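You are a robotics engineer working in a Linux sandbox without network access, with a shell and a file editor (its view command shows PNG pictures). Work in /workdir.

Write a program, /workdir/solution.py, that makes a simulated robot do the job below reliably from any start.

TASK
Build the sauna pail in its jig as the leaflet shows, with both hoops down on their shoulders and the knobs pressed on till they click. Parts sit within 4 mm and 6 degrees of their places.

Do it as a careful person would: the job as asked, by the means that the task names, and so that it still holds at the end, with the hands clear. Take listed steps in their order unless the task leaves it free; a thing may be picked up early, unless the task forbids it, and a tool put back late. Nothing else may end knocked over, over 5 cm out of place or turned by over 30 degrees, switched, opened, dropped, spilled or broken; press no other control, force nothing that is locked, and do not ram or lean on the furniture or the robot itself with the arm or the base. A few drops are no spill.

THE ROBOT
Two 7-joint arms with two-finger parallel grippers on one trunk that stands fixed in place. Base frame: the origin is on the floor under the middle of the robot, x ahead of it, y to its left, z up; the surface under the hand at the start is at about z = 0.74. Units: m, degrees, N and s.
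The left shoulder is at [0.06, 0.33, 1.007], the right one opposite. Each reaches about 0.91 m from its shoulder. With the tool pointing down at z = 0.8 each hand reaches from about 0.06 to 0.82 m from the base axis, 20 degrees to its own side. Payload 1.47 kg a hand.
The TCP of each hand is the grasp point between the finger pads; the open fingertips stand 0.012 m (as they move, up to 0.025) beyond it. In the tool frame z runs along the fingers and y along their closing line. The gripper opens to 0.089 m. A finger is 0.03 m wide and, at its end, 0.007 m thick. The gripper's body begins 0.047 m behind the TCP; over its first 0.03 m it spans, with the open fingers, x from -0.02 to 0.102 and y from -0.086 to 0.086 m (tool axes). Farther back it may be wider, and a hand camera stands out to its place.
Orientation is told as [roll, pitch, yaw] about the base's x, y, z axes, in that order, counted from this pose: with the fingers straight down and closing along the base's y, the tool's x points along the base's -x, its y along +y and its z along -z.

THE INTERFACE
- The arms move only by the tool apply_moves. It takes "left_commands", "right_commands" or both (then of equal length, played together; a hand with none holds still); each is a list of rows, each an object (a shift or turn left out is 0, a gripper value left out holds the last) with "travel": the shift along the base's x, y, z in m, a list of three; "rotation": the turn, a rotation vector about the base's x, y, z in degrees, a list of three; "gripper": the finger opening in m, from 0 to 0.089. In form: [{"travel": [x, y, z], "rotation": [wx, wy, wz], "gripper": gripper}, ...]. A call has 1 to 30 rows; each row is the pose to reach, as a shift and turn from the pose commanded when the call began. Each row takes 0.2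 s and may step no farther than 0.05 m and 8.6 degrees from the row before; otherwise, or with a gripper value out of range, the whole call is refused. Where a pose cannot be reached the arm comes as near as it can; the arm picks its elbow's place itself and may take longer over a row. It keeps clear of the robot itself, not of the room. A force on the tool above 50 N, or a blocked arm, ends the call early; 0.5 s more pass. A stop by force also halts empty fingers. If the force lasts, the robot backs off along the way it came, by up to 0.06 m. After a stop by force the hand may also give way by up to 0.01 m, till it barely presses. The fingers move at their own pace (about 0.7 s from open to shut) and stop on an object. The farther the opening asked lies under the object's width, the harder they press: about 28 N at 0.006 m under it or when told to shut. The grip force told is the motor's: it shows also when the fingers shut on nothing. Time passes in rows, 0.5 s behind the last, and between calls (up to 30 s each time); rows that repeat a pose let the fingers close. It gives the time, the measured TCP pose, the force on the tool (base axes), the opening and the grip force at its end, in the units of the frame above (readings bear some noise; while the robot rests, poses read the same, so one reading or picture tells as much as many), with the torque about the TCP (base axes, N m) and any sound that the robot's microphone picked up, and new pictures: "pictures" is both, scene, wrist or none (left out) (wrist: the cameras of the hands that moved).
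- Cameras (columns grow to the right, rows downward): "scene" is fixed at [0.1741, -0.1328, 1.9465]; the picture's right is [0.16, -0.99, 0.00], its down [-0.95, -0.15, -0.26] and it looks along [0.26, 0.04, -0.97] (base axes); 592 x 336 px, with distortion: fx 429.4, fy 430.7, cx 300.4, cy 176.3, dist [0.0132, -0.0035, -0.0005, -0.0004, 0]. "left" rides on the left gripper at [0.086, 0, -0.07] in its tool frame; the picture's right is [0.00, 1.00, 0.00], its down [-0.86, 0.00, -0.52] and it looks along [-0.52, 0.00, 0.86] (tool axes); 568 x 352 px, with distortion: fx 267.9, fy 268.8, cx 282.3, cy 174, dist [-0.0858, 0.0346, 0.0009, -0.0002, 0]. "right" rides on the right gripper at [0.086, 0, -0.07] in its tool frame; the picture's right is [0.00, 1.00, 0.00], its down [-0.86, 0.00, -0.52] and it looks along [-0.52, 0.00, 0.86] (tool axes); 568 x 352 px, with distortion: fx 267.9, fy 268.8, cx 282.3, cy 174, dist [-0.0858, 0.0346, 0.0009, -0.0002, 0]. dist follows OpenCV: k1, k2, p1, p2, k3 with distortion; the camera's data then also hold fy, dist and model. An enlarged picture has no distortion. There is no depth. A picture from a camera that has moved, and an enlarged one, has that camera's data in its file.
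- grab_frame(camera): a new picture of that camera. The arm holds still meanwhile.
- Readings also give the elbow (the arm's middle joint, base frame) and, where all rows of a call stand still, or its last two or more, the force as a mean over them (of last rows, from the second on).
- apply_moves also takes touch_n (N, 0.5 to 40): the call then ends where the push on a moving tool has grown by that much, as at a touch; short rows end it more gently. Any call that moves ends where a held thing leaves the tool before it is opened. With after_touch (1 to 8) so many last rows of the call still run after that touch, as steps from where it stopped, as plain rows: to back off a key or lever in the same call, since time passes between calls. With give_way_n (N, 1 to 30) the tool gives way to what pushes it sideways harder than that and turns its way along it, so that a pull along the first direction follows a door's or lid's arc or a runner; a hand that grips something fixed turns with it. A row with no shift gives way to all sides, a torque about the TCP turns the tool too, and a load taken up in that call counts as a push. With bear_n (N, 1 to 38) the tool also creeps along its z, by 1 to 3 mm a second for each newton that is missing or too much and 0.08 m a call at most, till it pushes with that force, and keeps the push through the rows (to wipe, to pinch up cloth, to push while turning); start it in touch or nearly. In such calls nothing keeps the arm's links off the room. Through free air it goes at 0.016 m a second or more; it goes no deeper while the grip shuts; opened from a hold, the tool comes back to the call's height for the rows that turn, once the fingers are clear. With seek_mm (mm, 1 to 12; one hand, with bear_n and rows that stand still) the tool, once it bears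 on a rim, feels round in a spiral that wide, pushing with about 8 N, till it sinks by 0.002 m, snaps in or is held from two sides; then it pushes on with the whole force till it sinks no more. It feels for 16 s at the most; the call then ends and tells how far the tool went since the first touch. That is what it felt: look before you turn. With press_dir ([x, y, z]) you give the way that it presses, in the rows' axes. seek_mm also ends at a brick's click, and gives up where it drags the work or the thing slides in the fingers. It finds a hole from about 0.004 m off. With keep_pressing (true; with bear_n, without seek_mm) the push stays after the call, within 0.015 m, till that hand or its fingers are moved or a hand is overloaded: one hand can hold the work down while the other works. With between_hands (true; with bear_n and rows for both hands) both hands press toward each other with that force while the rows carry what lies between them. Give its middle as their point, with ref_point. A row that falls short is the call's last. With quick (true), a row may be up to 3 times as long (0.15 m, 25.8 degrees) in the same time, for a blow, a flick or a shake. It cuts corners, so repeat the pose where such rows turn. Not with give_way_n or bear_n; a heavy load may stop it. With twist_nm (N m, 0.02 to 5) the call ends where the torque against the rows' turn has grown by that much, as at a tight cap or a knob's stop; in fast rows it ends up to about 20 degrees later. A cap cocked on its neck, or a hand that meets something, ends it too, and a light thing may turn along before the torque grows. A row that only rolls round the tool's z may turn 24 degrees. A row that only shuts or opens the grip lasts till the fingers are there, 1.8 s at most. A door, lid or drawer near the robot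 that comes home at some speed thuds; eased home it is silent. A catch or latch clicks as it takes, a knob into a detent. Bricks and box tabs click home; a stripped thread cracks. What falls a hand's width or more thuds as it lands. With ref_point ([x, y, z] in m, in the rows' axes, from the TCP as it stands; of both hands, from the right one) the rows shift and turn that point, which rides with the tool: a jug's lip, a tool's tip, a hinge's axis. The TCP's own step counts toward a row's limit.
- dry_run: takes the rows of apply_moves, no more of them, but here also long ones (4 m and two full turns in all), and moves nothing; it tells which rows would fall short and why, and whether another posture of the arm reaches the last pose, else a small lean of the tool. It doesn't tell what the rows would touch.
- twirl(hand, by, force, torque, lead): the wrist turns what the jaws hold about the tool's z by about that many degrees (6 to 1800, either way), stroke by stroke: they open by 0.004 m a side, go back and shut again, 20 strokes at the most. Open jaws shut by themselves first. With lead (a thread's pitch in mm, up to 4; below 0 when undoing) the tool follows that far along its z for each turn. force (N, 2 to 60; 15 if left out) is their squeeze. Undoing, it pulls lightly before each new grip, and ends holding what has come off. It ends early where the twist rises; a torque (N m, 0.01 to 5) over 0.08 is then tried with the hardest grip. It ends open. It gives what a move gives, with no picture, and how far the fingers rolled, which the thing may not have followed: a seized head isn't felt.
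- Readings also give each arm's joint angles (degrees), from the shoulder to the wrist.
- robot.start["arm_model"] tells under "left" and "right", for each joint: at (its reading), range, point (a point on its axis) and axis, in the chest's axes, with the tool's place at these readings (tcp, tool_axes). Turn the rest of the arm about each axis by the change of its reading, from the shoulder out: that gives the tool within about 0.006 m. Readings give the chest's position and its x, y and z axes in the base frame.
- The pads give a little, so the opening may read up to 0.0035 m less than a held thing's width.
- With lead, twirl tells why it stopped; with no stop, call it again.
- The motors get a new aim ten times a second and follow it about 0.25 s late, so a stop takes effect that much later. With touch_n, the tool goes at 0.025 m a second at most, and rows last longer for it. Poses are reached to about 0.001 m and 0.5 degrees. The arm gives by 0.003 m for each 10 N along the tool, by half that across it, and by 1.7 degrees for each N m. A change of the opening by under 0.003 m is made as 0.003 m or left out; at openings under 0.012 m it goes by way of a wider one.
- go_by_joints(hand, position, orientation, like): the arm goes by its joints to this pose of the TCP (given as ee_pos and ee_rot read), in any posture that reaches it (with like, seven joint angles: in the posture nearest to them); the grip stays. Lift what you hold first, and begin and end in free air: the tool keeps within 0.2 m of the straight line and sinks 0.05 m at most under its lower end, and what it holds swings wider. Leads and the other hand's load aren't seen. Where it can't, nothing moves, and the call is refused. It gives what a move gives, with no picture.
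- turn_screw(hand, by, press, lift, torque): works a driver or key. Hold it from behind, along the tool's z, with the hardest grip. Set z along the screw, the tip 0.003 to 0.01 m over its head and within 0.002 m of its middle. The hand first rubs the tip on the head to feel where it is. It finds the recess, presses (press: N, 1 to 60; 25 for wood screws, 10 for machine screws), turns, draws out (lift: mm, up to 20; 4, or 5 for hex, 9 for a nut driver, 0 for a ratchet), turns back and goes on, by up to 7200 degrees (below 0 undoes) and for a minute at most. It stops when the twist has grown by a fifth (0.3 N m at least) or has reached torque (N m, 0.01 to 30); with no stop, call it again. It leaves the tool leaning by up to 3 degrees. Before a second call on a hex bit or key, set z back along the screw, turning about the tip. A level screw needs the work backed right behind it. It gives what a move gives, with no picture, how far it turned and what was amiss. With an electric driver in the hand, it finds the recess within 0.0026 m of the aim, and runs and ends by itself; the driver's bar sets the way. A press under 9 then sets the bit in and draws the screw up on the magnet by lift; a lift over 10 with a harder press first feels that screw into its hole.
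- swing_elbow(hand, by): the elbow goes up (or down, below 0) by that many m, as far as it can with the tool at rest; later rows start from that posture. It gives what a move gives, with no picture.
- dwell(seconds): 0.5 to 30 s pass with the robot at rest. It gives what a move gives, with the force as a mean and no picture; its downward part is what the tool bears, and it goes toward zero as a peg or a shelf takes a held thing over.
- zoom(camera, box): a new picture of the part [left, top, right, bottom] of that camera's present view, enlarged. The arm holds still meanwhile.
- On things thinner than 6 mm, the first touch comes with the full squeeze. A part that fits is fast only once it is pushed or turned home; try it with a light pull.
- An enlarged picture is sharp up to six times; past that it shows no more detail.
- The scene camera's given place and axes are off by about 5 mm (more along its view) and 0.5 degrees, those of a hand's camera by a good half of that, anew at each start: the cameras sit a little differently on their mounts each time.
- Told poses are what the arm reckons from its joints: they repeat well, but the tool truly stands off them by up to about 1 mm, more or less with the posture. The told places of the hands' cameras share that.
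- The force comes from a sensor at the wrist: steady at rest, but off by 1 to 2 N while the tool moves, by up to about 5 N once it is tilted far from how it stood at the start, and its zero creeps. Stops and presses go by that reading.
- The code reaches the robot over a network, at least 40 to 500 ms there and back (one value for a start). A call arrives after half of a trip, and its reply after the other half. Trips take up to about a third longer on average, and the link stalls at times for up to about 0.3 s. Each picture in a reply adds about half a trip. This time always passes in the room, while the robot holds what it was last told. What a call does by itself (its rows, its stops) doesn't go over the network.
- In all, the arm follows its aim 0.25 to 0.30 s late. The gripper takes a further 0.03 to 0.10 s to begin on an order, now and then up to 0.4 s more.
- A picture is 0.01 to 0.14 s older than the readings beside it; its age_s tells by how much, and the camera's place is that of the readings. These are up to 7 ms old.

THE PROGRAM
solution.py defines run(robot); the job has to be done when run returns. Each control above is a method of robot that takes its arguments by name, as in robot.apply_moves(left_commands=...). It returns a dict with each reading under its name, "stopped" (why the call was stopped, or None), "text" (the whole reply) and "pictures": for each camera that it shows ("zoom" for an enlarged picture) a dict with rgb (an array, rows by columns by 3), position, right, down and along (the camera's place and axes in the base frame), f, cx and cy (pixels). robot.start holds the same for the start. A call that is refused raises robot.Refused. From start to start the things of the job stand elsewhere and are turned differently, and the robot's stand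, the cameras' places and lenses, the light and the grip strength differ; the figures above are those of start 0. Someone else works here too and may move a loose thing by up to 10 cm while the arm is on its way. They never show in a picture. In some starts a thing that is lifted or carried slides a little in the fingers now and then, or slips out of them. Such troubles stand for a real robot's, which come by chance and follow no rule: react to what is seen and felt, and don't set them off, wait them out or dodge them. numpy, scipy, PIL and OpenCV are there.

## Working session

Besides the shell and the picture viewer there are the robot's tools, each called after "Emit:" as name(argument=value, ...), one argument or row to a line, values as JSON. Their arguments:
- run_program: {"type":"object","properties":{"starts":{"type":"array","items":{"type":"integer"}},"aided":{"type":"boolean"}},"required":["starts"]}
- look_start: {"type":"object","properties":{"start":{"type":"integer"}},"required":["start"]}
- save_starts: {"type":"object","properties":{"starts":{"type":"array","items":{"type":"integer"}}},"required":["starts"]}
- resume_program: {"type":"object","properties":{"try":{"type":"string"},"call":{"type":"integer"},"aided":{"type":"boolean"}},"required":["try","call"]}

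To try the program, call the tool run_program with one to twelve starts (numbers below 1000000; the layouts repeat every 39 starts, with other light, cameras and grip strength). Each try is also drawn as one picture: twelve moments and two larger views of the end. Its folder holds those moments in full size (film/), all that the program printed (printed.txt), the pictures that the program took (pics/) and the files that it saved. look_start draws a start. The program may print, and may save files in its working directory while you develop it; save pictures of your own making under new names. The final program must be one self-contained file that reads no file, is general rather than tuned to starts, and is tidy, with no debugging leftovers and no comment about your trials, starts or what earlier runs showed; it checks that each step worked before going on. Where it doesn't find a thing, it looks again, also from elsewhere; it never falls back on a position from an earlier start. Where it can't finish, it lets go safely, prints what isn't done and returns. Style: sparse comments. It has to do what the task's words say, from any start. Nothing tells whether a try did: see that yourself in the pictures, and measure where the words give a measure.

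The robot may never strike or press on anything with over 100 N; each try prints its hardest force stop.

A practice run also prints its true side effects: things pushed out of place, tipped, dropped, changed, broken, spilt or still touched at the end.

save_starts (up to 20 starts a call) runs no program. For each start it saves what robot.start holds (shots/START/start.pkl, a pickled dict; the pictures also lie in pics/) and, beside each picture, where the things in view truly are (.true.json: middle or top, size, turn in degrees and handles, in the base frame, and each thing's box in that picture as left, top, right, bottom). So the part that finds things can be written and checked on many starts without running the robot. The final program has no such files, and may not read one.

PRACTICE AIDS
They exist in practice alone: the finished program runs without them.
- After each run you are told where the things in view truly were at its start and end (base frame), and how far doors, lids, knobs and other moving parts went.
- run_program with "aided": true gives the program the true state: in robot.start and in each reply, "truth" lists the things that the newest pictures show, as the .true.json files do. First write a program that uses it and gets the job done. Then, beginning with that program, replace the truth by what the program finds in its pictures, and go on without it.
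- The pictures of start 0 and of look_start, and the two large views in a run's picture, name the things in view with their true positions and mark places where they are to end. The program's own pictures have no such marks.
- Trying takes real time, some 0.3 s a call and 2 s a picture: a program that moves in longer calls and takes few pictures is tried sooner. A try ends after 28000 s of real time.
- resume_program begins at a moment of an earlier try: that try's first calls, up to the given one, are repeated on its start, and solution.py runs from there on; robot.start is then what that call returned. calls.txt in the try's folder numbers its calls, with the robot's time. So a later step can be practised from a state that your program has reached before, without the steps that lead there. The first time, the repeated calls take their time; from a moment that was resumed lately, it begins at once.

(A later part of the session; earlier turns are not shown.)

```bash
cd /workdir && ls && cat mk.sh && wc -l src/*.py dev.py && cat dev.py
```

```text
both.sh
both7.sh
c1.py
c10.py
c11.py
c2.py
c3.py
c4.py
c5.py
c6.py
c7.py
c8.py
c9.py
cal.pkl
col.pkl
dev.py
devlib.py
e1.py
e2.py
ed.py
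exp.py
feat.pkl
feat2.pkl
geo.py
jigs.pkl
mk.sh
mont.py
off3.pkl
off3b.pkl
ov.py
par.sh
pics
pl.py
rect.py
runs
sh.py
shots
solution.py
src
st.py
start0
t1.py
t10.py
t11.py
t12.py
t13.py
t14.py
t15.py
t16.py
t17.py
t18.py
t2.py
t3.py
t4.py
t5.py
t6.py
t7.py
t8.py
t9.py
train.py
tx.py
v
x1.py
x2.py
x3.py
x4.py
cd /workdir; cat src/*.py dev.py $1 > solution.py; python -c "import solution"
   167 src/a_base.py
    99 src/b_solid.py
    79 src/c_parts.py
    51 src/c_tints.py
   259 src/d_view.py
   495 src/e_scene.py
   134 src/f_rig.py
   395 src/g_plan.py
   139 src/h_look.py
   251 src/i_hand.py
   359 src/j_job.py
    71 dev.py
  2499 total


import pickle,traceback,time
np.set_printoptions(suppress=True,legacy='1.25')
def _draw(view,k=1.5):
    im=cv2.resize(view.rgb,None,fx=k,fy=k,interpolation=cv2.INTER_CUBIC)
    for t in view.staged:
        i,o=visible_edges(t,view,500)
        if len(i)==0: continue
        uv=(view.project(put(t.T,t.solid.edge[i]))+0.5)*k-0.5
        for p,q in zip(uv,o): cv2.circle(im,(int(p[0]*16),int(p[1]*16)),13,(0,255,0) if q else (0,120,255),-1,cv2.LINE_AA,4)
    return im
_N=[0];_LOG=[];_CALLS=[0]
def _note(self,tag,view):
    _N[0]+=1;cv2.imwrite(f'n{_N[0]:03d}_{tag}.jpg',_draw(view)[...,::-1])
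Looker.note=_note
def _state(b):
    S=b.scene;f=lambda ts:[(t.kind,t.T,t.quality,t.cover) for t in ts]
    return dict(fixtures=f(S.fixtures),built=f(S.built),loose=f(S.loose),outline=S.outline,seated=[t.seated for t in S.built],parked=set(b.parked),held=b.held and f([b.held]),
                cams={h:dict(c.__dict__,mounts=list(c.mounts[:40]),swatches=list(c.swatches)) for h,c in b.rig.cameras.items()})
class _Spy:
    def __init__(s,r): s.r=r;s.start=r.start;s.Refused=r.Refused;s.n=0;s.texts=[];s.truth=None
    def __getattr__(s,k):
        def f(**a):
            s.n+=1;o=getattr(s.r,k)(**a);s.texts.append((s.n,k,{x:y for x,y in a.items()},o['text']));s.truth=o.get('truth') or s.truth;return o
        return f
RESUME=None;FAULT={}
def _fault(self,hand):
    k=self.held.kind;v=FAULT.get(k)
    if v and v.pop(0):
        self.rig.grip(hand,self.rig.opening(hand)+0.012);raise Mishap('injected drop of '+k)
Looker.fault=_fault
_KIND={'short pale stave':'short','tall brown stave':'tall','wide copper hoop':'wide','narrow copper hoop':'narrow','pail handle bar':'bar','handle knob':'knob'}
def _restore(b,st):
    def f(ts):
        out=[]
        for k,T,q,c in ts: t=Thing(k,T);t.quality,t.cover=q,c;out.append(t)
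        return out
    S=b.scene;S.fixtures,S.built,S.loose,S.outline=f(st['fixtures']),f(st['built']),f(st['loose']),st['outline']
    for t,x in zip(S.built,st.get('seated',[True]*19)): t.seated=x
    b.parked=set(st['parked']);b.held=f(st['held'])[0] if st['held'] else None
    for h,c in b.rig.cameras.items(): c.__dict__.update(st['cams'][h])
    b.__dict__.update(st.get('extra',{}))
def run(robot):
    spy=_Spy(robot)
    if RESUME:
        D=pickle.load(open(f'/workdir/runs/{RESUME[0]}/marks.pkl','rb'));spy.start={**D['start'],**robot.start};spy.n=RESUME[1]
    b=Builder(spy);rig=b.rig;ov=rig.view;marks={}
    if RESUME: _restore(b,D['marks'][RESUME[1]])
    def view(name,picture):
        _LOG.append(dict(cam=name,truth=spy.truth,pic={**picture,'rgb':cv2.imencode('.jpg',picture['rgb'],[cv2.IMWRITE_JPEG_QUALITY,95,cv2.IMWRITE_JPEG_SAMPLING_FACTOR,cv2.IMWRITE_JPEG_SAMPLING_FACTOR_444])[1]},n=spy.n,st={k:v for k,v in rig.now.items() if k not in('pictures','truth','text')},tag='',state=_state(b) if b.scene.outline is not None else None))
        return ov(name,picture)
    def mark(what=''):
        marks[spy.n]=_state(b);print(f'@{spy.n}',what,end=' ')
    rig.view=view;b.mark=mark
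    import io,sys
    out=io.StringIO()
    try:
        with contextlib.redirect_stdout(out): MAIN(b)
    except Exception:
        print(traceback.format_exc()[-500:]);print(spy.texts[-1][3][:500])
    if spy.truth: spy.grab_frame(camera='scene');_LOG.append(dict(cam='scene',truth=spy.truth))
    open('dev.txt','w').write(out.getvalue())
    import re
    ls=[re.sub(r'^.*?Looking again: ','',l)[:45] for l in out.getvalue().splitlines() if 'Looking again' in l]
    print([(l,len(list(g))) for l,g in itertools.groupby(ls)][:8]);print(out.getvalue().splitlines()[-1][-150:])
    import resource;print('clock',rig.now['clock'],'cpu',round(time.process_time()),'MB',resource.getrusage(0).ru_maxrss//1024)
    [pickle.dump(_LOG[i:i+250],open(f'log{i//250}.pkl','wb')) for i in range(0,len(_LOG),250)];pickle.dump(dict(start={k:v for k,v in spy.start.items() if k!='pictures'},marks=marks,texts=spy.texts),open('marks.pkl','wb'))
def MAIN(b):
    try: b.build()
    finally: b.finish()
```

```bash
cd /workdir && cat src/j_job.py
```

```text
# ---------------------------------------------------------------- building the pail

SLOTS = (0, 7, 13, 8, 12, 9, 11, 10, 1, 6, 2, 5, 3, 4)
HOLE = (APOTHEM + PEG_X) * MM
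PEG_HEIGHT = (TALL_HEIGHT - NECK_TOP) * MM
HOVER, OVER_BASE = 0.145, 0.025      # heights of a stave's foot above the groove's floor
SEARCH = np.r_[[[0, 0, 0]], circle(1.5, 0, 6), circle(3, 0, 10)] * MM


class Builder(Handler):

    def places(self):
        """Each part's kind and pose in the finished pail, in the leaflet's order."""
        def over(height, x=0.0):
            return self.scene.jig @ pose(R=rz(90)) @ pose([x, 0, (GROOVE_FLOOR + height) * MM])
        return [('short' if k % 7 else 'tall', self.scene.slot(k)) for k in SLOTS] + \
               [(kind, over(SHOULDER[kind])) for kind in HOOPS] + [('bar', over(NECK_TOP))] + \
               [('knob', over(NECK_TOP + BAR_HEIGHT, x)) for x in (HOLE, -HOLE)]

    def built_at(self, kind, T):
        return next((t for t in self.scene.built if t.kind == kind and gap(t.T, T)[0] < 0.015), None)

    def done(self, kind, T):
        thing = self.built_at(kind, T)
        return bool(thing and thing.seated)

    def staves(self):
        return [thing for thing in self.scene.built if thing.kind in STAVES]

    def confirm(self, thing, visit):
        """Counts a part that was just let go as built, and checks that it stands where it should."""
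        scene = self.scene
        scene.built.append(thing)
        self.rig.rest()
        view = self.rig.picture(visit.hand)
        seen = Thing(thing.kind, thing.T)
        view.stage(scene.things[:scene.things.index(thing)] + scene.loose + [seen])
        quality = refine([seen], [view], (1, 1, 1, 1.5, 2, 1), (3, 2, 1), thing.T)
        print('  placed', round(quality, 2), ((inv(thing.T) @ seen.T)[:3, 3] / MM).round(1), rotvec((inv(thing.T) @ seen.T)[:3, :3]).round(1))  # DEV
        self.note('placed', view)  # DEV
        self.leave(visit)
        if quality < 0.12 or not fits(seen, thing.T, 4):
            raise Mishap(f'a {NAMES[thing.kind]} does not seem to be in its place')

    def examine(self):
        """Looks at the pail from three sides and measures each part in it."""
        rig, scene = self.rig, self.scene
        self.mark('examine')  # DEV
        centre, views = scene.jig[:3, 3], []
        hand = min(HANDS, key=lambda hand: hand in self.parked)
        self.rise(hand)
        rig.grip(hand, 0.089)
        for angle in (180, 60, -60, 120, -120):
            if len(views) < 3 and self.look(hand, centre + rz(angle * SIDE[hand]) @ [0.2, 0, 0.39], centre + 0.11 * UP):
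                views.append(rig.picture(hand, centre + np.r_[circle(101, 25), circle(75, 190)] * MM))
        if len(views) < 2:
            raise Mishap('the pail could not be looked at')
        count = len(scene.built)
        scene.measure_built(views)
        for view in views:  # DEV
            self.note('examine', view)  # DEV
        print('examined', [(t.kind[0], round(t.quality, 2), round(t.cover, 2), (put(inv(T) @ t.T, t.solid.middle * [1, 1, 2]) / MM - t.solid.middle * [1, 1, 2] / MM).round(1).tolist()) for k, T in self.places() for t in [self.built_at(k, T)] if t])  # DEV
        if len(scene.built) < count:
            raise Mishap('a part of the pail is not in its place')

    def visit_to(self, thing, spot, grasps, cost=lambda visit: 0):
        """The best visit of an empty hand to a part of the pail."""
        planner = Planner(self.rig.arm, self.scene)
        visits = [visit for hand in HANDS for found in planner.visits(hand, thing, spot, grasps).values() for visit in found]
        for visit in sorted(visits, key=lambda v: v.cost + v.grasp.cost + cost(v) + 0.5 * (v.hand in self.parked)):
            planner.passable(visit, thing)
            if visit.empty:
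                return visit
        raise Mishap(f'a {NAMES[thing.kind]} in the pail is out of reach')

    def backdrop(self, visit, T):
        """A pose near T in which the camera sees the held stave's foot against bare felt."""
        scene, solid = self.scene, self.held.solid
        obstacles = Obstacles(scene, scene.things)

        def room(poses):
            return min(obstacles.room(solid, poses), obstacles.room(gripper(visit.grasp.width), map(self.tool_for, poses)))

        def clutter(part):
            eye = put(self.tool_for(part), MOUNT[:3, 3])
            foot = grid((-0.004, 0.022), (0.006, 0.031), 0.0, 0.006).reshape(-1, 3) * [1, np.sign(put(inv(part), eye)[1]), 1]
            rays = put(part, foot) - eye
            ground = eye + rays * (scene.table - eye[2]) / rays[:, 2:]
            hidden = [thing.solid.hides(put(inv(thing.T), eye), put(inv(thing.T), ground)) for thing in scene.things]
            lean = gap(self.tool_for(part) @ self.held.T, part)[1]
            return np.any(hidden + [scene.inset(ground) < 0], 0).mean() + 2 * gap(part, T)[0] + lean / 100

        parts = [T @ pose([x, y, 0]) for x in (0.025, 0.035, 0.045, 0.06, 0.08, 0.11, 0.14) for y in (0, 0.02, -0.02, 0.045, -0.045)]
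        return next((part for part in sorted(parts, key=clutter) if room(polyline([T, part], 0.008, 9)) >= room([T]) - 0.01), T)

    def sink(self, hand, goal, x, z):
        """Lowers the held stave from this offset toward the groove's floor; tells how far above that it ends."""
        self.rig.arrive(hand, self.tool_for(goal @ pose([x, 0, z])), step=0.002)
        above = self.lower(hand, goal @ pose([x, 0, -0.004])) - 0.004
        if 0.0015 < above < 0.014:
            above = self.lower(hand, goal @ pose([x, 0, -0.006]), touch=12) - 0.006
        return above

    def fit_stave(self, kind, place):
        """The stave comes down clear of its neighbours and moves in between them just over the base.

        If it misses the groove, it feels for the jig's rim and slides off that, against the base.
        """
        rig = self.rig
        sides = [side for side in (1, -1) for thing in self.staves()
                 if 0.02 < side * put(inv(place), thing.T[:3, 3])[1] < 0.04 and gap(place, thing.T)[0] < 0.04]
        visit = self.fetch(kind, [place])
        hand, aside = visit.hand, np.array([0.008 * bool(sides), -0.0015 * sum(sides), 0])
        self.enter(visit, visit.loaded)
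        outside = self.backdrop(visit, place @ pose(aside + HOVER * UP))
        rig.go(hand, self.tool_for(shifted(outside, 0.09 * UP)))
        for wide in aside, 1.5 * aside, 2 * aside:
            rig.go(hand, self.tool_for(outside), step=0.015)
            goal = self.sight(self.inspect(hand, put(place, circle(45, 20) * MM)), self.scene.fixtures[:2], place)
            rig.arrive(hand, self.tool_for(goal @ pose(wide + HOVER * UP)), step=0.015)
            if self.lower(hand, goal @ pose(wide + OVER_BASE * UP), step=0.005) < 0.003:
                rig.move(hand, self.tool_for(goal @ pose(OVER_BASE * UP)), step=0.002, touch_n=2.5)
                above = self.sink(hand, goal, 0, OVER_BASE) if put(inv(goal), self.part_pose(hand)[:3, 3])[0] < 0.003 else 1
                if 0.005 < above < OVER_BASE:
                    above = self.sink(hand, goal, 0.003, OVER_BASE)
                if 0.005 < above < OVER_BASE:
                    above = self.sink(hand, goal, -0.002, above + 0.0012)
                if above < 0.005:
                    return self.confirm(self.release(visit, place), visit)
                rig.go(hand, self.tool_for(goal @ pose(wide + OVER_BASE * UP)), step=0.004)
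            rig.go(hand, self.tool_for(goal @ pose(wide + HOVER * UP)), step=0.01)
        raise Mishap('a stave would not go in')

    def leaning(self, limit):
        """The staves whose tops stand out by more than this, after those that lean well in."""
        def out(stave):
            return put(inv(self.scene.slot_of(stave)) @ stave.T, min(2 * stave.solid.middle[2], NECK_TOP * MM) * UP)[0]
        return sorted((stave for stave in self.staves() if not -0.004 < out(stave) < limit), key=out)

    def stand_up(self, stave):
        """The fingers go round a leaning stave's top, draw it to where it belongs and shut on it there."""
        print('straighten', stave.kind)  # DEV
        T, top = self.scene.slot_of(stave), min(2 * stave.solid.middle[2], NECK_TOP * MM) * UP
        obstacles = Obstacles(self.scene, [thing for thing in self.scene.things if thing is not stave])

        def cost(visit):
            way = polyline([visit.tool, T @ visit.grasp.T, T @ visit.grasp.T @ STAND_OFF], 0.01, 9)
            return 10 * (1 - obstacles.room(gripper(visit.grasp.opening), way)) ** 2

        spot = shifted(T, 0.95 * (put(stave.T, top) - put(T, top)))
        visit = self.visit_to(stave, spot, [grasp for grasp in GRASPS[stave.kind] if grasp.final], cost)
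        visit.opening = visit.grasp.opening
        self.approach(visit)
        self.close_on(visit, visit.tool, T @ pose(R=ry(-0.3)) @ visit.grasp.T)
        self.withdraw(visit.hand, visit.opening)
        self.leave(visit)
        stave.T = T

    def straighten(self):
        """Stands up the staves that lean so far that a hoop would catch on them."""
        for _ in range(3):
            self.examine()
            leaning = self.leaning(0.0016)
            for stave in leaning:
                self.stand_up(stave)
            if not leaning:
                return

    def set_hoop(self, kind, place):
        """The fingers don't fit between hoop and staves, so the hoop is let go at their top and slides down."""
        rig, scene = self.rig, self.scene
        self.straighten()
        visit = self.fetch(kind, [scene.jig @ pose([0, 0, 0.131])])
        hand, height = visit.hand, 0.095
        self.carry(visit, height)
        for y in np.array([0, 0, 2, -2, 3.5, -3.5]) * MM:
            goal = self.sight(self.inspect(hand), self.staves(), visit.spot)
            rig.arrive(hand, self.tool_for(shifted(goal, [0, y, height])))
            self.lower(hand, shifted(goal, [0, y, 0]), step=0.004)
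            self.inspect(hand)
            if tilt(self.part_pose(hand)) < 3 and self.part_pose(hand)[2, 3] < goal[2, 3] + 0.003:
                rig.arrive(hand, self.tool_for(goal))
                self.mark('drop')  # DEV
                scene.built.append(self.release(visit, place))
                self.leave(visit)
                return scene.built[-1]
            rig.go(hand, shifted(rig.tool(hand), (goal[2, 3] + height - self.part_pose(hand)[2, 3]) * UP), step=0.01)
        raise Mishap(f'the {NAMES[kind]} would not go over the staves')

    def fit_hoop(self, kind, place):
        hoop = next((thing for thing in self.scene.built if thing.kind == kind), None) or self.set_hoop(kind, place)
        for off in (0, 0, 100, -100, 0):
            self.examine()
            hoop.seated = fits(hoop, place)
            if hoop.seated:
                return
            self.press_hoop(hoop, place, off)
        raise Mishap(f'the {NAMES[kind]} would not go down')

    def press_hoop(self, hoop, place, off):
        """Pushes a hoop down with the shut fingers, this many degrees round from its highest point."""
        rig = self.rig
        toward = heading(-hoop.T[:, 2]) + off
        visit = self.visit_to(hoop, hoop.T, PRESSES[hoop.kind], lambda v: abs(wrap(heading(v.spot[:, 0]) - toward)) / 8)
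        print('press', hoop.kind, round(toward), round(heading(visit.spot[:, 0])))  # DEV
        self.approach(visit)
        rig.grip(visit.hand, 0)
        rig.go(visit.hand, visit.tool @ pose(-0.01 * UP), step=0.01)
        seated = pose(place[:3, 3], rz(heading(visit.spot[:, 0]))) @ visit.grasp.T
        rig.move(visit.hand, visit.tool, shifted(seated, -0.005 * UP), step=0.002, touch_n=15)
        print('  pressed to', (rig.tool(visit.hand)[:3, 3] - seated[:3, 3]).round(4) / MM)  # DEV
        rig.go(visit.hand, *visit.empty[0][1:])
        hoop.T = place

    def find_pegs(self, visit, height):
        """The tops of both pegs, seen past the held bar from either side of it; the one under the camera first."""
        rig, hand, views = self.rig, visit.hand, []
        talls = sorted((t for t in self.staves() if t.kind == 'tall'), key=lambda t: -t.middle @ rig.tool(hand)[:3, 0])
        for y in (0.058, -0.058):
            rig.move(hand, self.tool_for(visit.spot @ pose([0, y, height])))
            views.append(self.inspect(hand, put(visit.spot, box(-80, 80, -14, 14, -25, 25)).reshape(-1, 3) * MM))
        pegs = []
        for tall in talls:
            necks = [Thing('neck', tall.T @ pose(R=rx(a) @ ry(b))) for a, b in ((0, 0), (1, 0), (-1, 0), (0, 1), (0, -1))]
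            for neck in necks:
                for view in views:
                    view.stage([t for t in self.scene.things if t is not tall] + [neck, Thing('bar', view.tool @ self.held.T)])
                neck.quality = refine([neck], views, (0, 0, 0.5, 1.5, 1.5, 1), (2.5, 1.5, 1, 0.6), tall.T, most=200)
            neck = max(necks, key=lambda neck: neck.quality)
            pegs.append(put(neck.T, np.array([PEG_X, 0, TALL_HEIGHT]) * MM))
            print('  peg', round(neck.quality, 2), (put(inv(visit.spot), pegs[-1]) / MM).round(1))  # DEV
        return pegs

    def fit_bar(self, kind, place):
        """One hole goes on its peg first, and draws that peg along while the other hole is brought over the other."""
        rig = self.rig
        visit = self.fetch(kind, [place])
        hand, height = visit.hand, 0.045
        self.carry(visit, height)
        first, second = self.find_pegs(visit, height)
        way = np.sign((first - second) @ visit.spot[:3, 0])

        def across(a, b):
            x = unit(a - b) * way
            y = unit(np.cross(UP, x))
            return pose(a - way * HOLE * x, np.array([x, y, np.cross(x, y)]).T)

        rig.go(hand, self.tool_for(across(first + 0.015 * UP, second + 0.015 * UP)))
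        self.inspect(hand)
        for offset in SEARCH:
            rig.arrive(hand, self.tool_for(across(first + offset + 0.003 * UP, second + 0.012 * UP)), step=0.004)
            if self.lower(hand, across(first + offset - 0.005 * UP, second + 0.004 * UP), touch=2.5, step=0.001) < 0.002:
                break
        else:
            raise Mishap('the handle bar would not go on the first peg')
        for offset in SEARCH:
            drawn = second + offset + 2 * HOLE * unit(first - second - offset)
            rig.arrive(hand, self.tool_for(across(drawn - 0.006 * UP, second + offset + 0.003 * UP)), step=0.002)
            if self.lower(hand, across(drawn - 0.012 * UP, second + offset - 0.005 * UP), touch=3, step=0.001) < 0.002:
                break
        else:
            raise Mishap('the handle bar would not go on the second peg')
        self.lower(hand, shifted(visit.spot, -0.004 * UP), touch=8)
        self.confirm(self.release(visit, visit.spot), visit)

    def set_knob(self, place):
        """Leaves a knob loose on its peg."""
        rig = self.rig
        visit = self.fetch('knob', [place])
        hand, height = visit.hand, 0.035
        self.carry(visit, height)
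        holders = [t for t in self.scene.built if t.kind == 'bar' or t.kind == 'tall' and gap(t.T, place)[0] < 0.2]
        for attempt, offset in enumerate(SEARCH):
            if attempt % 7 == 0:
                rig.go(hand, self.tool_for(shifted(visit.spot, height * UP)), step=0.005)
                goal = self.sight(self.inspect(hand, put(place, circle(30, -10) * MM)), holders, visit.spot)
            rig.arrive(hand, self.tool_for(shifted(goal, offset + 0.014 * UP)), step=0.005)
            if self.lower(hand, shifted(goal, offset - 0.002 * UP), touch=3, step=0.001) < 0.008:
                self.confirm(self.release(visit, goal), visit)
                return self.scene.built[-1]
        raise Mishap('a knob would not go on its peg')

    def fit_knob(self, kind, place):
        """The knob would slide in the grip, so the shut fingers press on its top."""
        rig, clicks = self.rig, self.rig.clicks
        knob = self.built_at(kind, place) or self.set_knob(place)
        if rig.clicks == clicks:
            self.mark('press')  # DEV
            visit = self.visit_to(knob, levelled(knob.T), PRESSES[kind])
            view = self.approach(visit)[-1].stage(self.scene.things)
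            tool = self.sight(view, [t for t in self.scene.built if t.kind == 'bar' or t is knob], visit.spot) @ visit.grasp.T
            rig.grip(visit.hand, 0)
            rig.arrive(visit.hand, tool, step=0.01)
            rig.press(visit.hand, shifted(tool, -0.014 * UP), 39)
            rig.move(visit.hand, *visit.empty[0][1:])
        knob.seated = rig.clicks > clicks
        if not knob.seated:
            raise Mishap('a knob did not click')

    def take_stock(self, attempt):
        scene = self.scene
        self.mark('stock')  # DEV
        if not scene.fixtures:
            self.park('left')
            self.find_jig()
        self.survey((0, 20, -20)[attempt % 3])
        if scene.missing():
            print('missing', scene.missing())  # DEV
            self.survey((-25, -20, 0)[attempt % 3], more=True)
        for kind, place in self.places():
            for thing in [t for t in scene.loose if t.kind == kind]:
                if scene.encircles(thing) if kind in HOOPS else fits(thing, place):
                    scene.loose.remove(thing)
                    scene.built.append(thing)
        print('stock', len(scene.built), 'built; missing', scene.missing(), [(t.kind, t.middle.round(3).tolist(), round(tilt(t.T)), round(t.quality, 2), round(t.cover, 2)) for t in scene.loose if tilt(t.T) > 1])  # DEV

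    def undone(self):
        """The places that have no part yet, or one that is off."""
        if not self.scene.fixtures:
            return [(kind, None) for kind in self.scene.missing()]
        return [(kind, T) for kind, T in self.places() if not self.done(kind, T) or not fits(self.built_at(kind, T), T, 4)]

    def build(self):
        steps = {'short': self.fit_stave, 'tall': self.fit_stave, 'wide': self.fit_hoop, 'narrow': self.fit_hoop,
                 'bar': self.fit_bar, 'knob': self.fit_knob}
        best, stuck = 0, 0
        for attempt in range(25):
            try:
                self.let_go()
                self.take_stock(attempt)
                if self.leaning(0.004):
                    self.straighten()
                for kind, place in self.places():
                    if not self.done(kind, place):
                        steps[kind](kind, place)
                return self.examine()
            except Mishap as mishap:
                print(f'Looking again: {mishap}.')
            best, stuck = max(best, len(self.scene.built)), 0 if len(self.scene.built) > best else stuck + 1
            if stuck > 4:
                return

    def finish(self):
        self.let_go()
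        for hand in HANDS:
            with contextlib.suppress(Mishap):
                self.park(hand)
        undone = [NAMES[kind] for kind, _ in self.undone()]
        print('Not in place: ' + ', '.join(undone) + '.' if undone else 'The pail is built.')


def run(robot):
    builder = Builder(robot)
    try:
        builder.build()
    finally:
        builder.finish()
```

```bash
cd /workdir && cat src/a_base.py src/b_solid.py src/c_parts.py
```

```text
"""Builds the stave pail in its jig: staves, two hoops, handle bar and knobs, in the leaflet's order."""
import contextlib
import copy
import functools
import itertools

import cv2
import numpy as np
from scipy import ndimage
from scipy.spatial import ConvexHull, cKDTree
from scipy.spatial.transform import Rotation

HANDS = ('left', 'right')
UP = np.array([0.0, 0.0, 1.0])
MM = 1e-3
TABLE = 0.74


class Mishap(Exception):
    """A step went wrong; the table needs a new look."""


# ---------------------------------------------------------------- poses

def unit(v):
    v = np.asarray(v, float)
    return v / np.maximum(np.linalg.norm(v, axis=-1, keepdims=True), 1e-12)


def turn(vector):
    """Rotation matrix of a rotation vector in degrees."""
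    return cv2.Rodrigues(np.radians(np.asarray(vector, float)))[0]


def rx(a):
    return turn([a, 0, 0])


def ry(a):
    return turn([0, a, 0])


def rz(a):
    return turn([0, 0, a])


def rotvec(R):
    return Rotation.from_matrix(R).as_rotvec(degrees=True)


def pose(p=(0, 0, 0), R=None):
    T = np.eye(4)
    T[:3, 3] = p
    if R is not None:
        T[:3, :3] = R
    return T


def inv(T):
    return pose(-T[:3, :3].T @ T[:3, 3], T[:3, :3].T)


def put(T, points):
    return np.asarray(points) @ T[:3, :3].T + T[:3, 3]


def shifted(T, d):
    return pose(T[:3, 3] + d, T[:3, :3])


def gap(A, B):
    """Distance and angle between two poses."""
    return np.linalg.norm(A[:3, 3] - B[:3, 3]), np.linalg.norm(rotvec(A[:3, :3] @ B[:3, :3].T))


def blend(A, B, s):
    w = rotvec(B[:3, :3] @ A[:3, :3].T)
    return pose(A[:3, 3] + s * (B[:3, 3] - A[:3, 3]), turn(s * w) @ A[:3, :3])


def heading(v):
    return np.degrees(np.arctan2(v[1], v[0]))


def wrap(a, period=360.0):
    return (a + period / 2) % period - period / 2


DOWN = np.diag([-1.0, 1.0, -1.0])
MOUNT = pose([0.086, 0, -0.07], ry(-31.2) @ rz(90))
REACH = 0.638       # shoulder to wrist


# ---------------------------------------------------------------- arm model

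class Arm:
    """Forward and inverse kinematics, for many postures at once."""

    def __init__(self, start, hand):
        m = start['arm_model'][hand]
        chest = pose(start['chest position'], np.array(start['chest axes']).T)
        self.at = np.array(m['at'])
        self.range = np.array(m['range'])
        self.point = put(chest, m['point'])
        self.axis = unit(np.array(m['axis']) @ chest[:3, :3].T)
        self.tool = chest @ pose(m['tcp'], Rotation.from_matrix(np.array(m['tool_axes']).T).as_matrix())
        self.cross = np.array([np.cross(np.eye(3), a) for a in self.axis])
        self.sign = np.sign(self.axis[0, 2])

    def forward(self, q):
        q = np.radians(np.atleast_2d(q) - self.at)
        n = len(q)
        R, t = np.tile(np.eye(3), (n, 1, 1)), np.zeros((n, 3))
        points, axes = np.empty((n, 7, 3)), np.empty((n, 7, 3))
        for j, K in enumerate(self.cross):
            points[:, j], axes[:, j] = R @ self.point[j] + t, R @ self.axis[j]
            R = R @ (np.eye(3) + np.sin(q[:, j, None, None]) * K + (1 - np.cos(q[:, j, None, None])) * (K @ K))
            t = points[:, j] - R @ self.point[j]
        T = np.tile(np.eye(4), (n, 1, 1))
        T[:, :3, :3], T[:, :3, 3] = R @ self.tool[:3, :3], R @ self.tool[:3, 3] + t
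        return T, points, axes

    def inverse(self, goals, q):
        """Postures near q for these tool poses, and which were reached. The third joint stays."""
        goals = np.reshape(goals, (-1, 4, 4))
        q = np.array(np.broadcast_to(q, (len(goals), 7)), float)
        weight = np.array([1, 1, 0, 1, 1, 1, 1.0])
        for _ in range(25):
            T, points, axes = self.forward(q)
            w = Rotation.from_matrix(goals[:, :3, :3] @ T[:, :3, :3].transpose(0, 2, 1)).as_rotvec()
            error = np.c_[goals[:, :3, 3] - T[:, :3, 3], 0.3 * w]
            miss = np.linalg.norm(error, axis=1)
            if miss.max() < 1e-4:
                break
            J = np.concatenate([np.cross(axes, T[:, None, :3, 3] - points), 0.3 * axes], 2) * weight[:, None]
            dq = (J @ np.linalg.solve(J.transpose(0, 2, 1) @ J + 1e-4 * np.eye(6), error[..., None]))[..., 0] * weight
            q += np.degrees(dq * np.minimum(1, 0.5 / (np.abs(dq).max(1, keepdims=True) + 1e-9)))
            q[:, [1, 3]] = np.clip(q[:, [1, 3]], self.range[[1, 3], 0], self.range[[1, 3], 1])
        return q, miss < 1e-3

    def slack(self, q):
        return np.minimum(q - self.range[:, 0], self.range[:, 1] - q).min(-1)

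    def stretch(self, T):
        """How far the wrist is from the shoulder in this tool pose."""
        x, y, z = (T[:3, 3] - self.point[0]) @ T[:3, :3]
        return np.hypot(z - 0.247, np.hypot(x, y) - 0.076)

    def eased(self, T, pivot=None):
        """The tool pose, leaning toward the shoulder about a pivot as far as the reach demands."""
        pivot = T[:3, 3] if pivot is None else pivot
        axis = unit(np.cross(UP, self.point[0] - pivot))
        leans = (pose(pivot, turn(lean * axis)) @ shifted(T, -pivot) for lean in np.arange(0, 45, 0.5))
        return next((lean for lean in leans if self.stretch(lean) < REACH), T)

    def postures(self, goals):
        """Elbow-up postures for these tool poses, and which of them are possible."""
        goals = np.reshape(goals, (-1, 4, 4))
        wrist = goals[:, :3, 3] - 0.25 * goals[:, :3, 2] - self.point[0]
        q = np.tile([0, 0, 0, 100, 0, 80, 0.0], (len(goals), 1))
        q[:, 0] = self.sign * np.degrees(np.arctan2(wrist[:, 1], wrist[:, 0]))
        T, _, axes = self.forward(q)
        w = Rotation.from_matrix(goals[:, :3, :3] @ T[:, :3, :3].transpose(0, 2, 1)).as_rotvec(degrees=True)
        q[:, 6] = (w * axes[:, 6]).sum(1)
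        q, ok = self.inverse(goals, q)
        q[:, [0, 4, 6]] = wrap(q[:, [0, 4, 6]])
        return q, ok & (self.slack(q) > 4)


# ---------------------------------------------------------------- solids

FELT, PALE, BROWN, RED, DARK, PAPER, COPPER, PINE = range(8)


class Solid:
    """Convex pieces, each spanned by a lower and an upper ring of corners (mm, counter-clockwise)."""

    def __init__(self, pieces, colour, spacing=4.0, sheen=None):
        self.colour, self.sheen = colour, sheen or colour
        self.pieces = [np.array(p, float) * MM for p in pieces]
        self.corners = np.concatenate([p.reshape(-1, 3) for p in self.pieces])
        self.middle = (self.corners.min(0) + self.corners.max(0)) / 2
        self.radius = np.linalg.norm(self.corners - self.middle, axis=1).max()
        self.planes = np.tile([0, 0, 0, -1.0], (len(pieces), max(p.shape[1] for p in self.pieces) + 2, 1))
        edges, skin = [], []
        for planes, (low, high) in zip(self.planes, self.pieces):
            low2, high2 = np.roll(low, -1, 0), np.roll(high, -1, 0)
            side = unit(np.cross(high2 - low, high - low2))
            cap = unit(np.cross(low - low.mean(0), low2 - low.mean(0)).sum(0))
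            normals = np.r_[side, [cap, -cap]]
            planes[:len(normals)] = np.c_[normals, -(np.r_[low, high] @ normals.T).max(0)]
            for i in range(len(low)):
                edges += [(low[i], high[i], side[i], side[i - 1]), (low[i], low2[i], side[i], -cap),
                          (high[i], high2[i], side[i], cap)]
            layers = int(np.linalg.norm(high - low, axis=1).max() / (spacing * MM)) + 2
            for s in np.linspace(0, 1, layers):
                ring = low + s * (high - low)
                skin += [spread(a, b, spacing * MM) for a, b in zip(ring, np.roll(ring, -1, 0))]
                if s in (0, 1):
                    skin += [spread(a, ring.mean(0), spacing * MM) for a in np.concatenate(skin[-len(ring):])]
        skin = np.concatenate(skin)
        self.skin = skin[np.unique(np.round(skin / (0.7 * spacing * MM)), axis=0, return_index=True)[1]]
        self.skin = np.r_[self.corners, self.skin]
        rows = []
        for a, b, n1, n2 in edges:
            rows += [(p, unit(b - a), n1, n2) for p in spread(a, b, 0.6 * spacing * MM)]
        p, t, n1, n2 = np.array(rows).transpose(1, 0, 2)
        free = (self.distance(p + 0.3 * MM * (n1 - n2)) > 0) & (self.distance(p + 0.3 * MM * (n2 - n1)) > 0)
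        self.edge, self.tangent, self.n1, self.n2 = p[free], t[free], n1[free], n2[free]
        self.sharp = (self.n1 * self.n2).sum(1) < 0.7

    def core(self):
        """Points spread through the inside."""
        points = np.random.default_rng(0).uniform(self.corners.min(0), self.corners.max(0), (8000, 3))
        return points[self.distance(points) < -0.6 * MM][:180]

    def distance(self, points):
        """Signed distance, somewhat short near corners."""
        return (self.planes[..., :3] @ points.T + self.planes[..., 3:]).max(1).min(0)

    def hides(self, eye, points):
        """Which points lie behind this solid, as seen from the eye."""
        normals = self.planes[..., :3].transpose(1, 0, 2)
        rate = normals @ (points - eye).T + 1e-15
        cut = -(normals @ eye + self.planes[..., 3].T)[..., None] / rate
        enter, leave = np.where(rate < 0, cut, 0).max(0), np.where(rate > 0, cut, 1).min(0)
        return (enter < np.minimum(leave, 1)).any(0)


def spread(a, b, step):
    n = max(1, int(round(np.linalg.norm(b - a) / step)))
    return a + (np.arange(n)[:, None] + 0.5) / n * (b - a)


def oblong(x0, x1, y0, y1, z):
    return [(x0, y0, z), (x1, y0, z), (x1, y1, z), (x0, y1, z)]


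def box(x0, x1, y0, y1, z0, z1):
    return [oblong(x0, x1, y0, y1, z0), oblong(x0, x1, y0, y1, z1)]


def circle(r, z, n=20, x=0.0):
    a = np.arange(n) * 2 * np.pi / n
    return np.c_[x + r * np.cos(a), r * np.sin(a), np.full(n, z)]


def tube(inner, outer, z0, z1, n):
    rings = [(circle(inner, z, n), circle(outer, z, n)) for z in (z0, z1)]
    return [[[a[i - 1], b[i - 1], b[i], a[i]] for a, b in rings] for i in range(n)]


class Thing:
    def __init__(self, kind, T, solid=None):
        self.kind, self.T, self.solid = kind, T, solid or SOLIDS[kind]
        self.quality = self.cover = 0.0
        self.later_cost = None
        self.seated = kind not in ('wide', 'narrow', 'knob')

    @property
    def middle(self):
        return put(self.T, self.solid.middle)

    def skin(self):
        return put(self.T, self.solid.skin)


# ---------------------------------------------------------------- the kit, in mm

APOTHEM = 68.7      # pail's axis to a stave's inner face, at its foot
PITCH = 360 / 14
LEAN = 1.6          # degrees by which the inner face leans inward
GROOVE_FLOOR = 10.0
RIM_RADIUS = 100.8
RACK_FLOOR, RACK_SIDE = 10.0, 28.0
SHORT_HEIGHT, NECK_TOP, TALL_HEIGHT = 125.0, 175.0, 199.0
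PEG_X = 0.7
SHOULDER = {'wide': 31.3, 'narrow': 95.2}
HOOP_RADIUS = {'wide': 84.85, 'narrow': 79.35}
HOOP_HEIGHT, BAR_HEIGHT, KNOB_HEIGHT = 17.0, 14.0, 18.0
RACK_SLOTS = 46.33 * np.arange(-3, 4)


def stave_pieces():
    """The origin is the middle of the inner face's lower edge; x points out of the pail."""
    def ring(z, thickness, chamfer=0.0):
        inner = APOTHEM - z * np.tan(np.radians(LEAN)) + chamfer
        outer, half = APOTHEM + thickness - chamfer, np.pi / 14
        y = inner * np.tan(half) - 0.2 - chamfer
        arc = np.linspace(-1, 1, 5) * (half - (0.2 + chamfer) / outer)
        return [(inner - APOTHEM, y, z), (inner - APOTHEM, -y, z)] + \
               [(outer * np.cos(a) - APOTHEM, outer * np.sin(a), z) for a in arc]
    return [[ring(0.4, 17.1), ring(30, 16.2)], [ring(30, 13.65), ring(48.5, 13.65)],
            [ring(48.5, 13.65), ring(95, 10.95)], [ring(95, 8.45), ring(113.5, 8.45)],
            [ring(113.5, 8.45), ring(124.6, 6.8, 0.2)]]


def rack_pieces():
    x = np.r_[RACK_SLOTS[0] - 19.8, np.c_[RACK_SLOTS - 9.6, RACK_SLOTS + 9.6].ravel(), RACK_SLOTS[-1] + 19.8]
    blocks = [box(a, b, -RACK_SIDE, RACK_SIDE, RACK_FLOOR, 26.6) for a, b in x.reshape(-1, 2)]
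    return [box(x[0], x[-1], -RACK_SIDE, RACK_SIDE, 0, RACK_FLOOR)] + blocks


SOLIDS = {
    'short': Solid(stave_pieces(), PALE, sheen=PINE),
    'tall': Solid(stave_pieces() + [[oblong(-2.4, 4.8, -13.6, 13.6, 124.6), oblong(-4.2, 5.6, -11, 11, NECK_TOP)],
                                    [circle(4, NECK_TOP, 12, PEG_X), circle(3.9, TALL_HEIGHT - 0.4, 12, PEG_X)]], RED),
    'wide': Solid(tube(83.75, 86.0, 0, HOOP_HEIGHT, 40), RED, 5, COPPER),
    'narrow': Solid(tube(78.25, 80.5, 0, HOOP_HEIGHT, 40), RED, 5, COPPER),
    'bar': Solid([box(-83, 83, -11, 11, 0, BAR_HEIGHT)], RED),
    'knob': Solid([[circle(11, 0), circle(11, 15)], [circle(11, 15), circle(5, KNOB_HEIGHT)]], DARK, 2.5),
    'base': Solid([[circle(70, 20, 14), circle(70, 31.6, 14)]], PALE),
    'rim': Solid(tube(86.6, RIM_RADIUS, 0, 27.7, 28), BROWN, 5),
    'floor': Solid([[circle(87, 0, 28), circle(87, GROOVE_FLOOR, 28)], box(-120, 120, -11, 11, 0, 5)], BROWN, 8),
    'rack': Solid(rack_pieces(), BROWN, 5),
    'leaflet': Solid([[oblong(0, 4, -214, 214, 0), oblong(150, 154, -214, 214, 265)]], PAPER, 9),
}
SOLIDS['neck'] = Solid([piece / MM for piece in SOLIDS['tall'].pieces[5:]], RED, 2)
JIG = ('base', 'rim', 'floor')
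NAMES = {'short': 'short stave', 'tall': 'tall stave', 'wide': 'wide hoop', 'narrow': 'narrow hoop',
         'bar': 'handle bar', 'knob': 'knob'}


def fingertip(opening):
    """How far the fingertips stand beyond the TCP; they swing on links of 55 mm."""
    return np.sqrt(0.055 ** 2 - (opening / 2 - 0.009) ** 2) - 0.030


@functools.cache
def gripper_solid(width):
    half, tip = width / 2, fingertip(width * MM) / MM
    swing = np.arcsin((half - 9) / 55) + np.radians(30)
    y, z = 35 + 59 * np.sin(swing), -100 + 59 * np.cos(swing)
    knuckle = [(half, tip - 48), (10, -100), (45, -100), (y + 3, z - 3), (y, z + 3), (half + 18, tip - 46)]
    finger = [box(-15.5, 15.5, half, half + 7, tip - 48, tip), box(-10, 10, half, half + 13, tip - 50, tip - 10),
              [[(x, y, z) for y, z in knuckle] for x in (-17, 17)]]
    body = [[oblong(-38, 38, -50, 50, -150), oblong(-23, 26, -53, 53, -46)], box(-58, -30, -15, 15, -122, -85),
            box(68, 110, -14, 14, -104, -66), [oblong(25, 45, -6, 6, -135), oblong(75, 95, -6, 6, -90)],
            [circle(48, -290, 8), circle(48, -150, 8)]]
    return Solid(finger + [np.array(piece) * [-1, -1, 1] for piece in finger] + body, DARK, 25)


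def gripper(opening):
    return gripper_solid(2 * round(opening / (2 * MM)))
```

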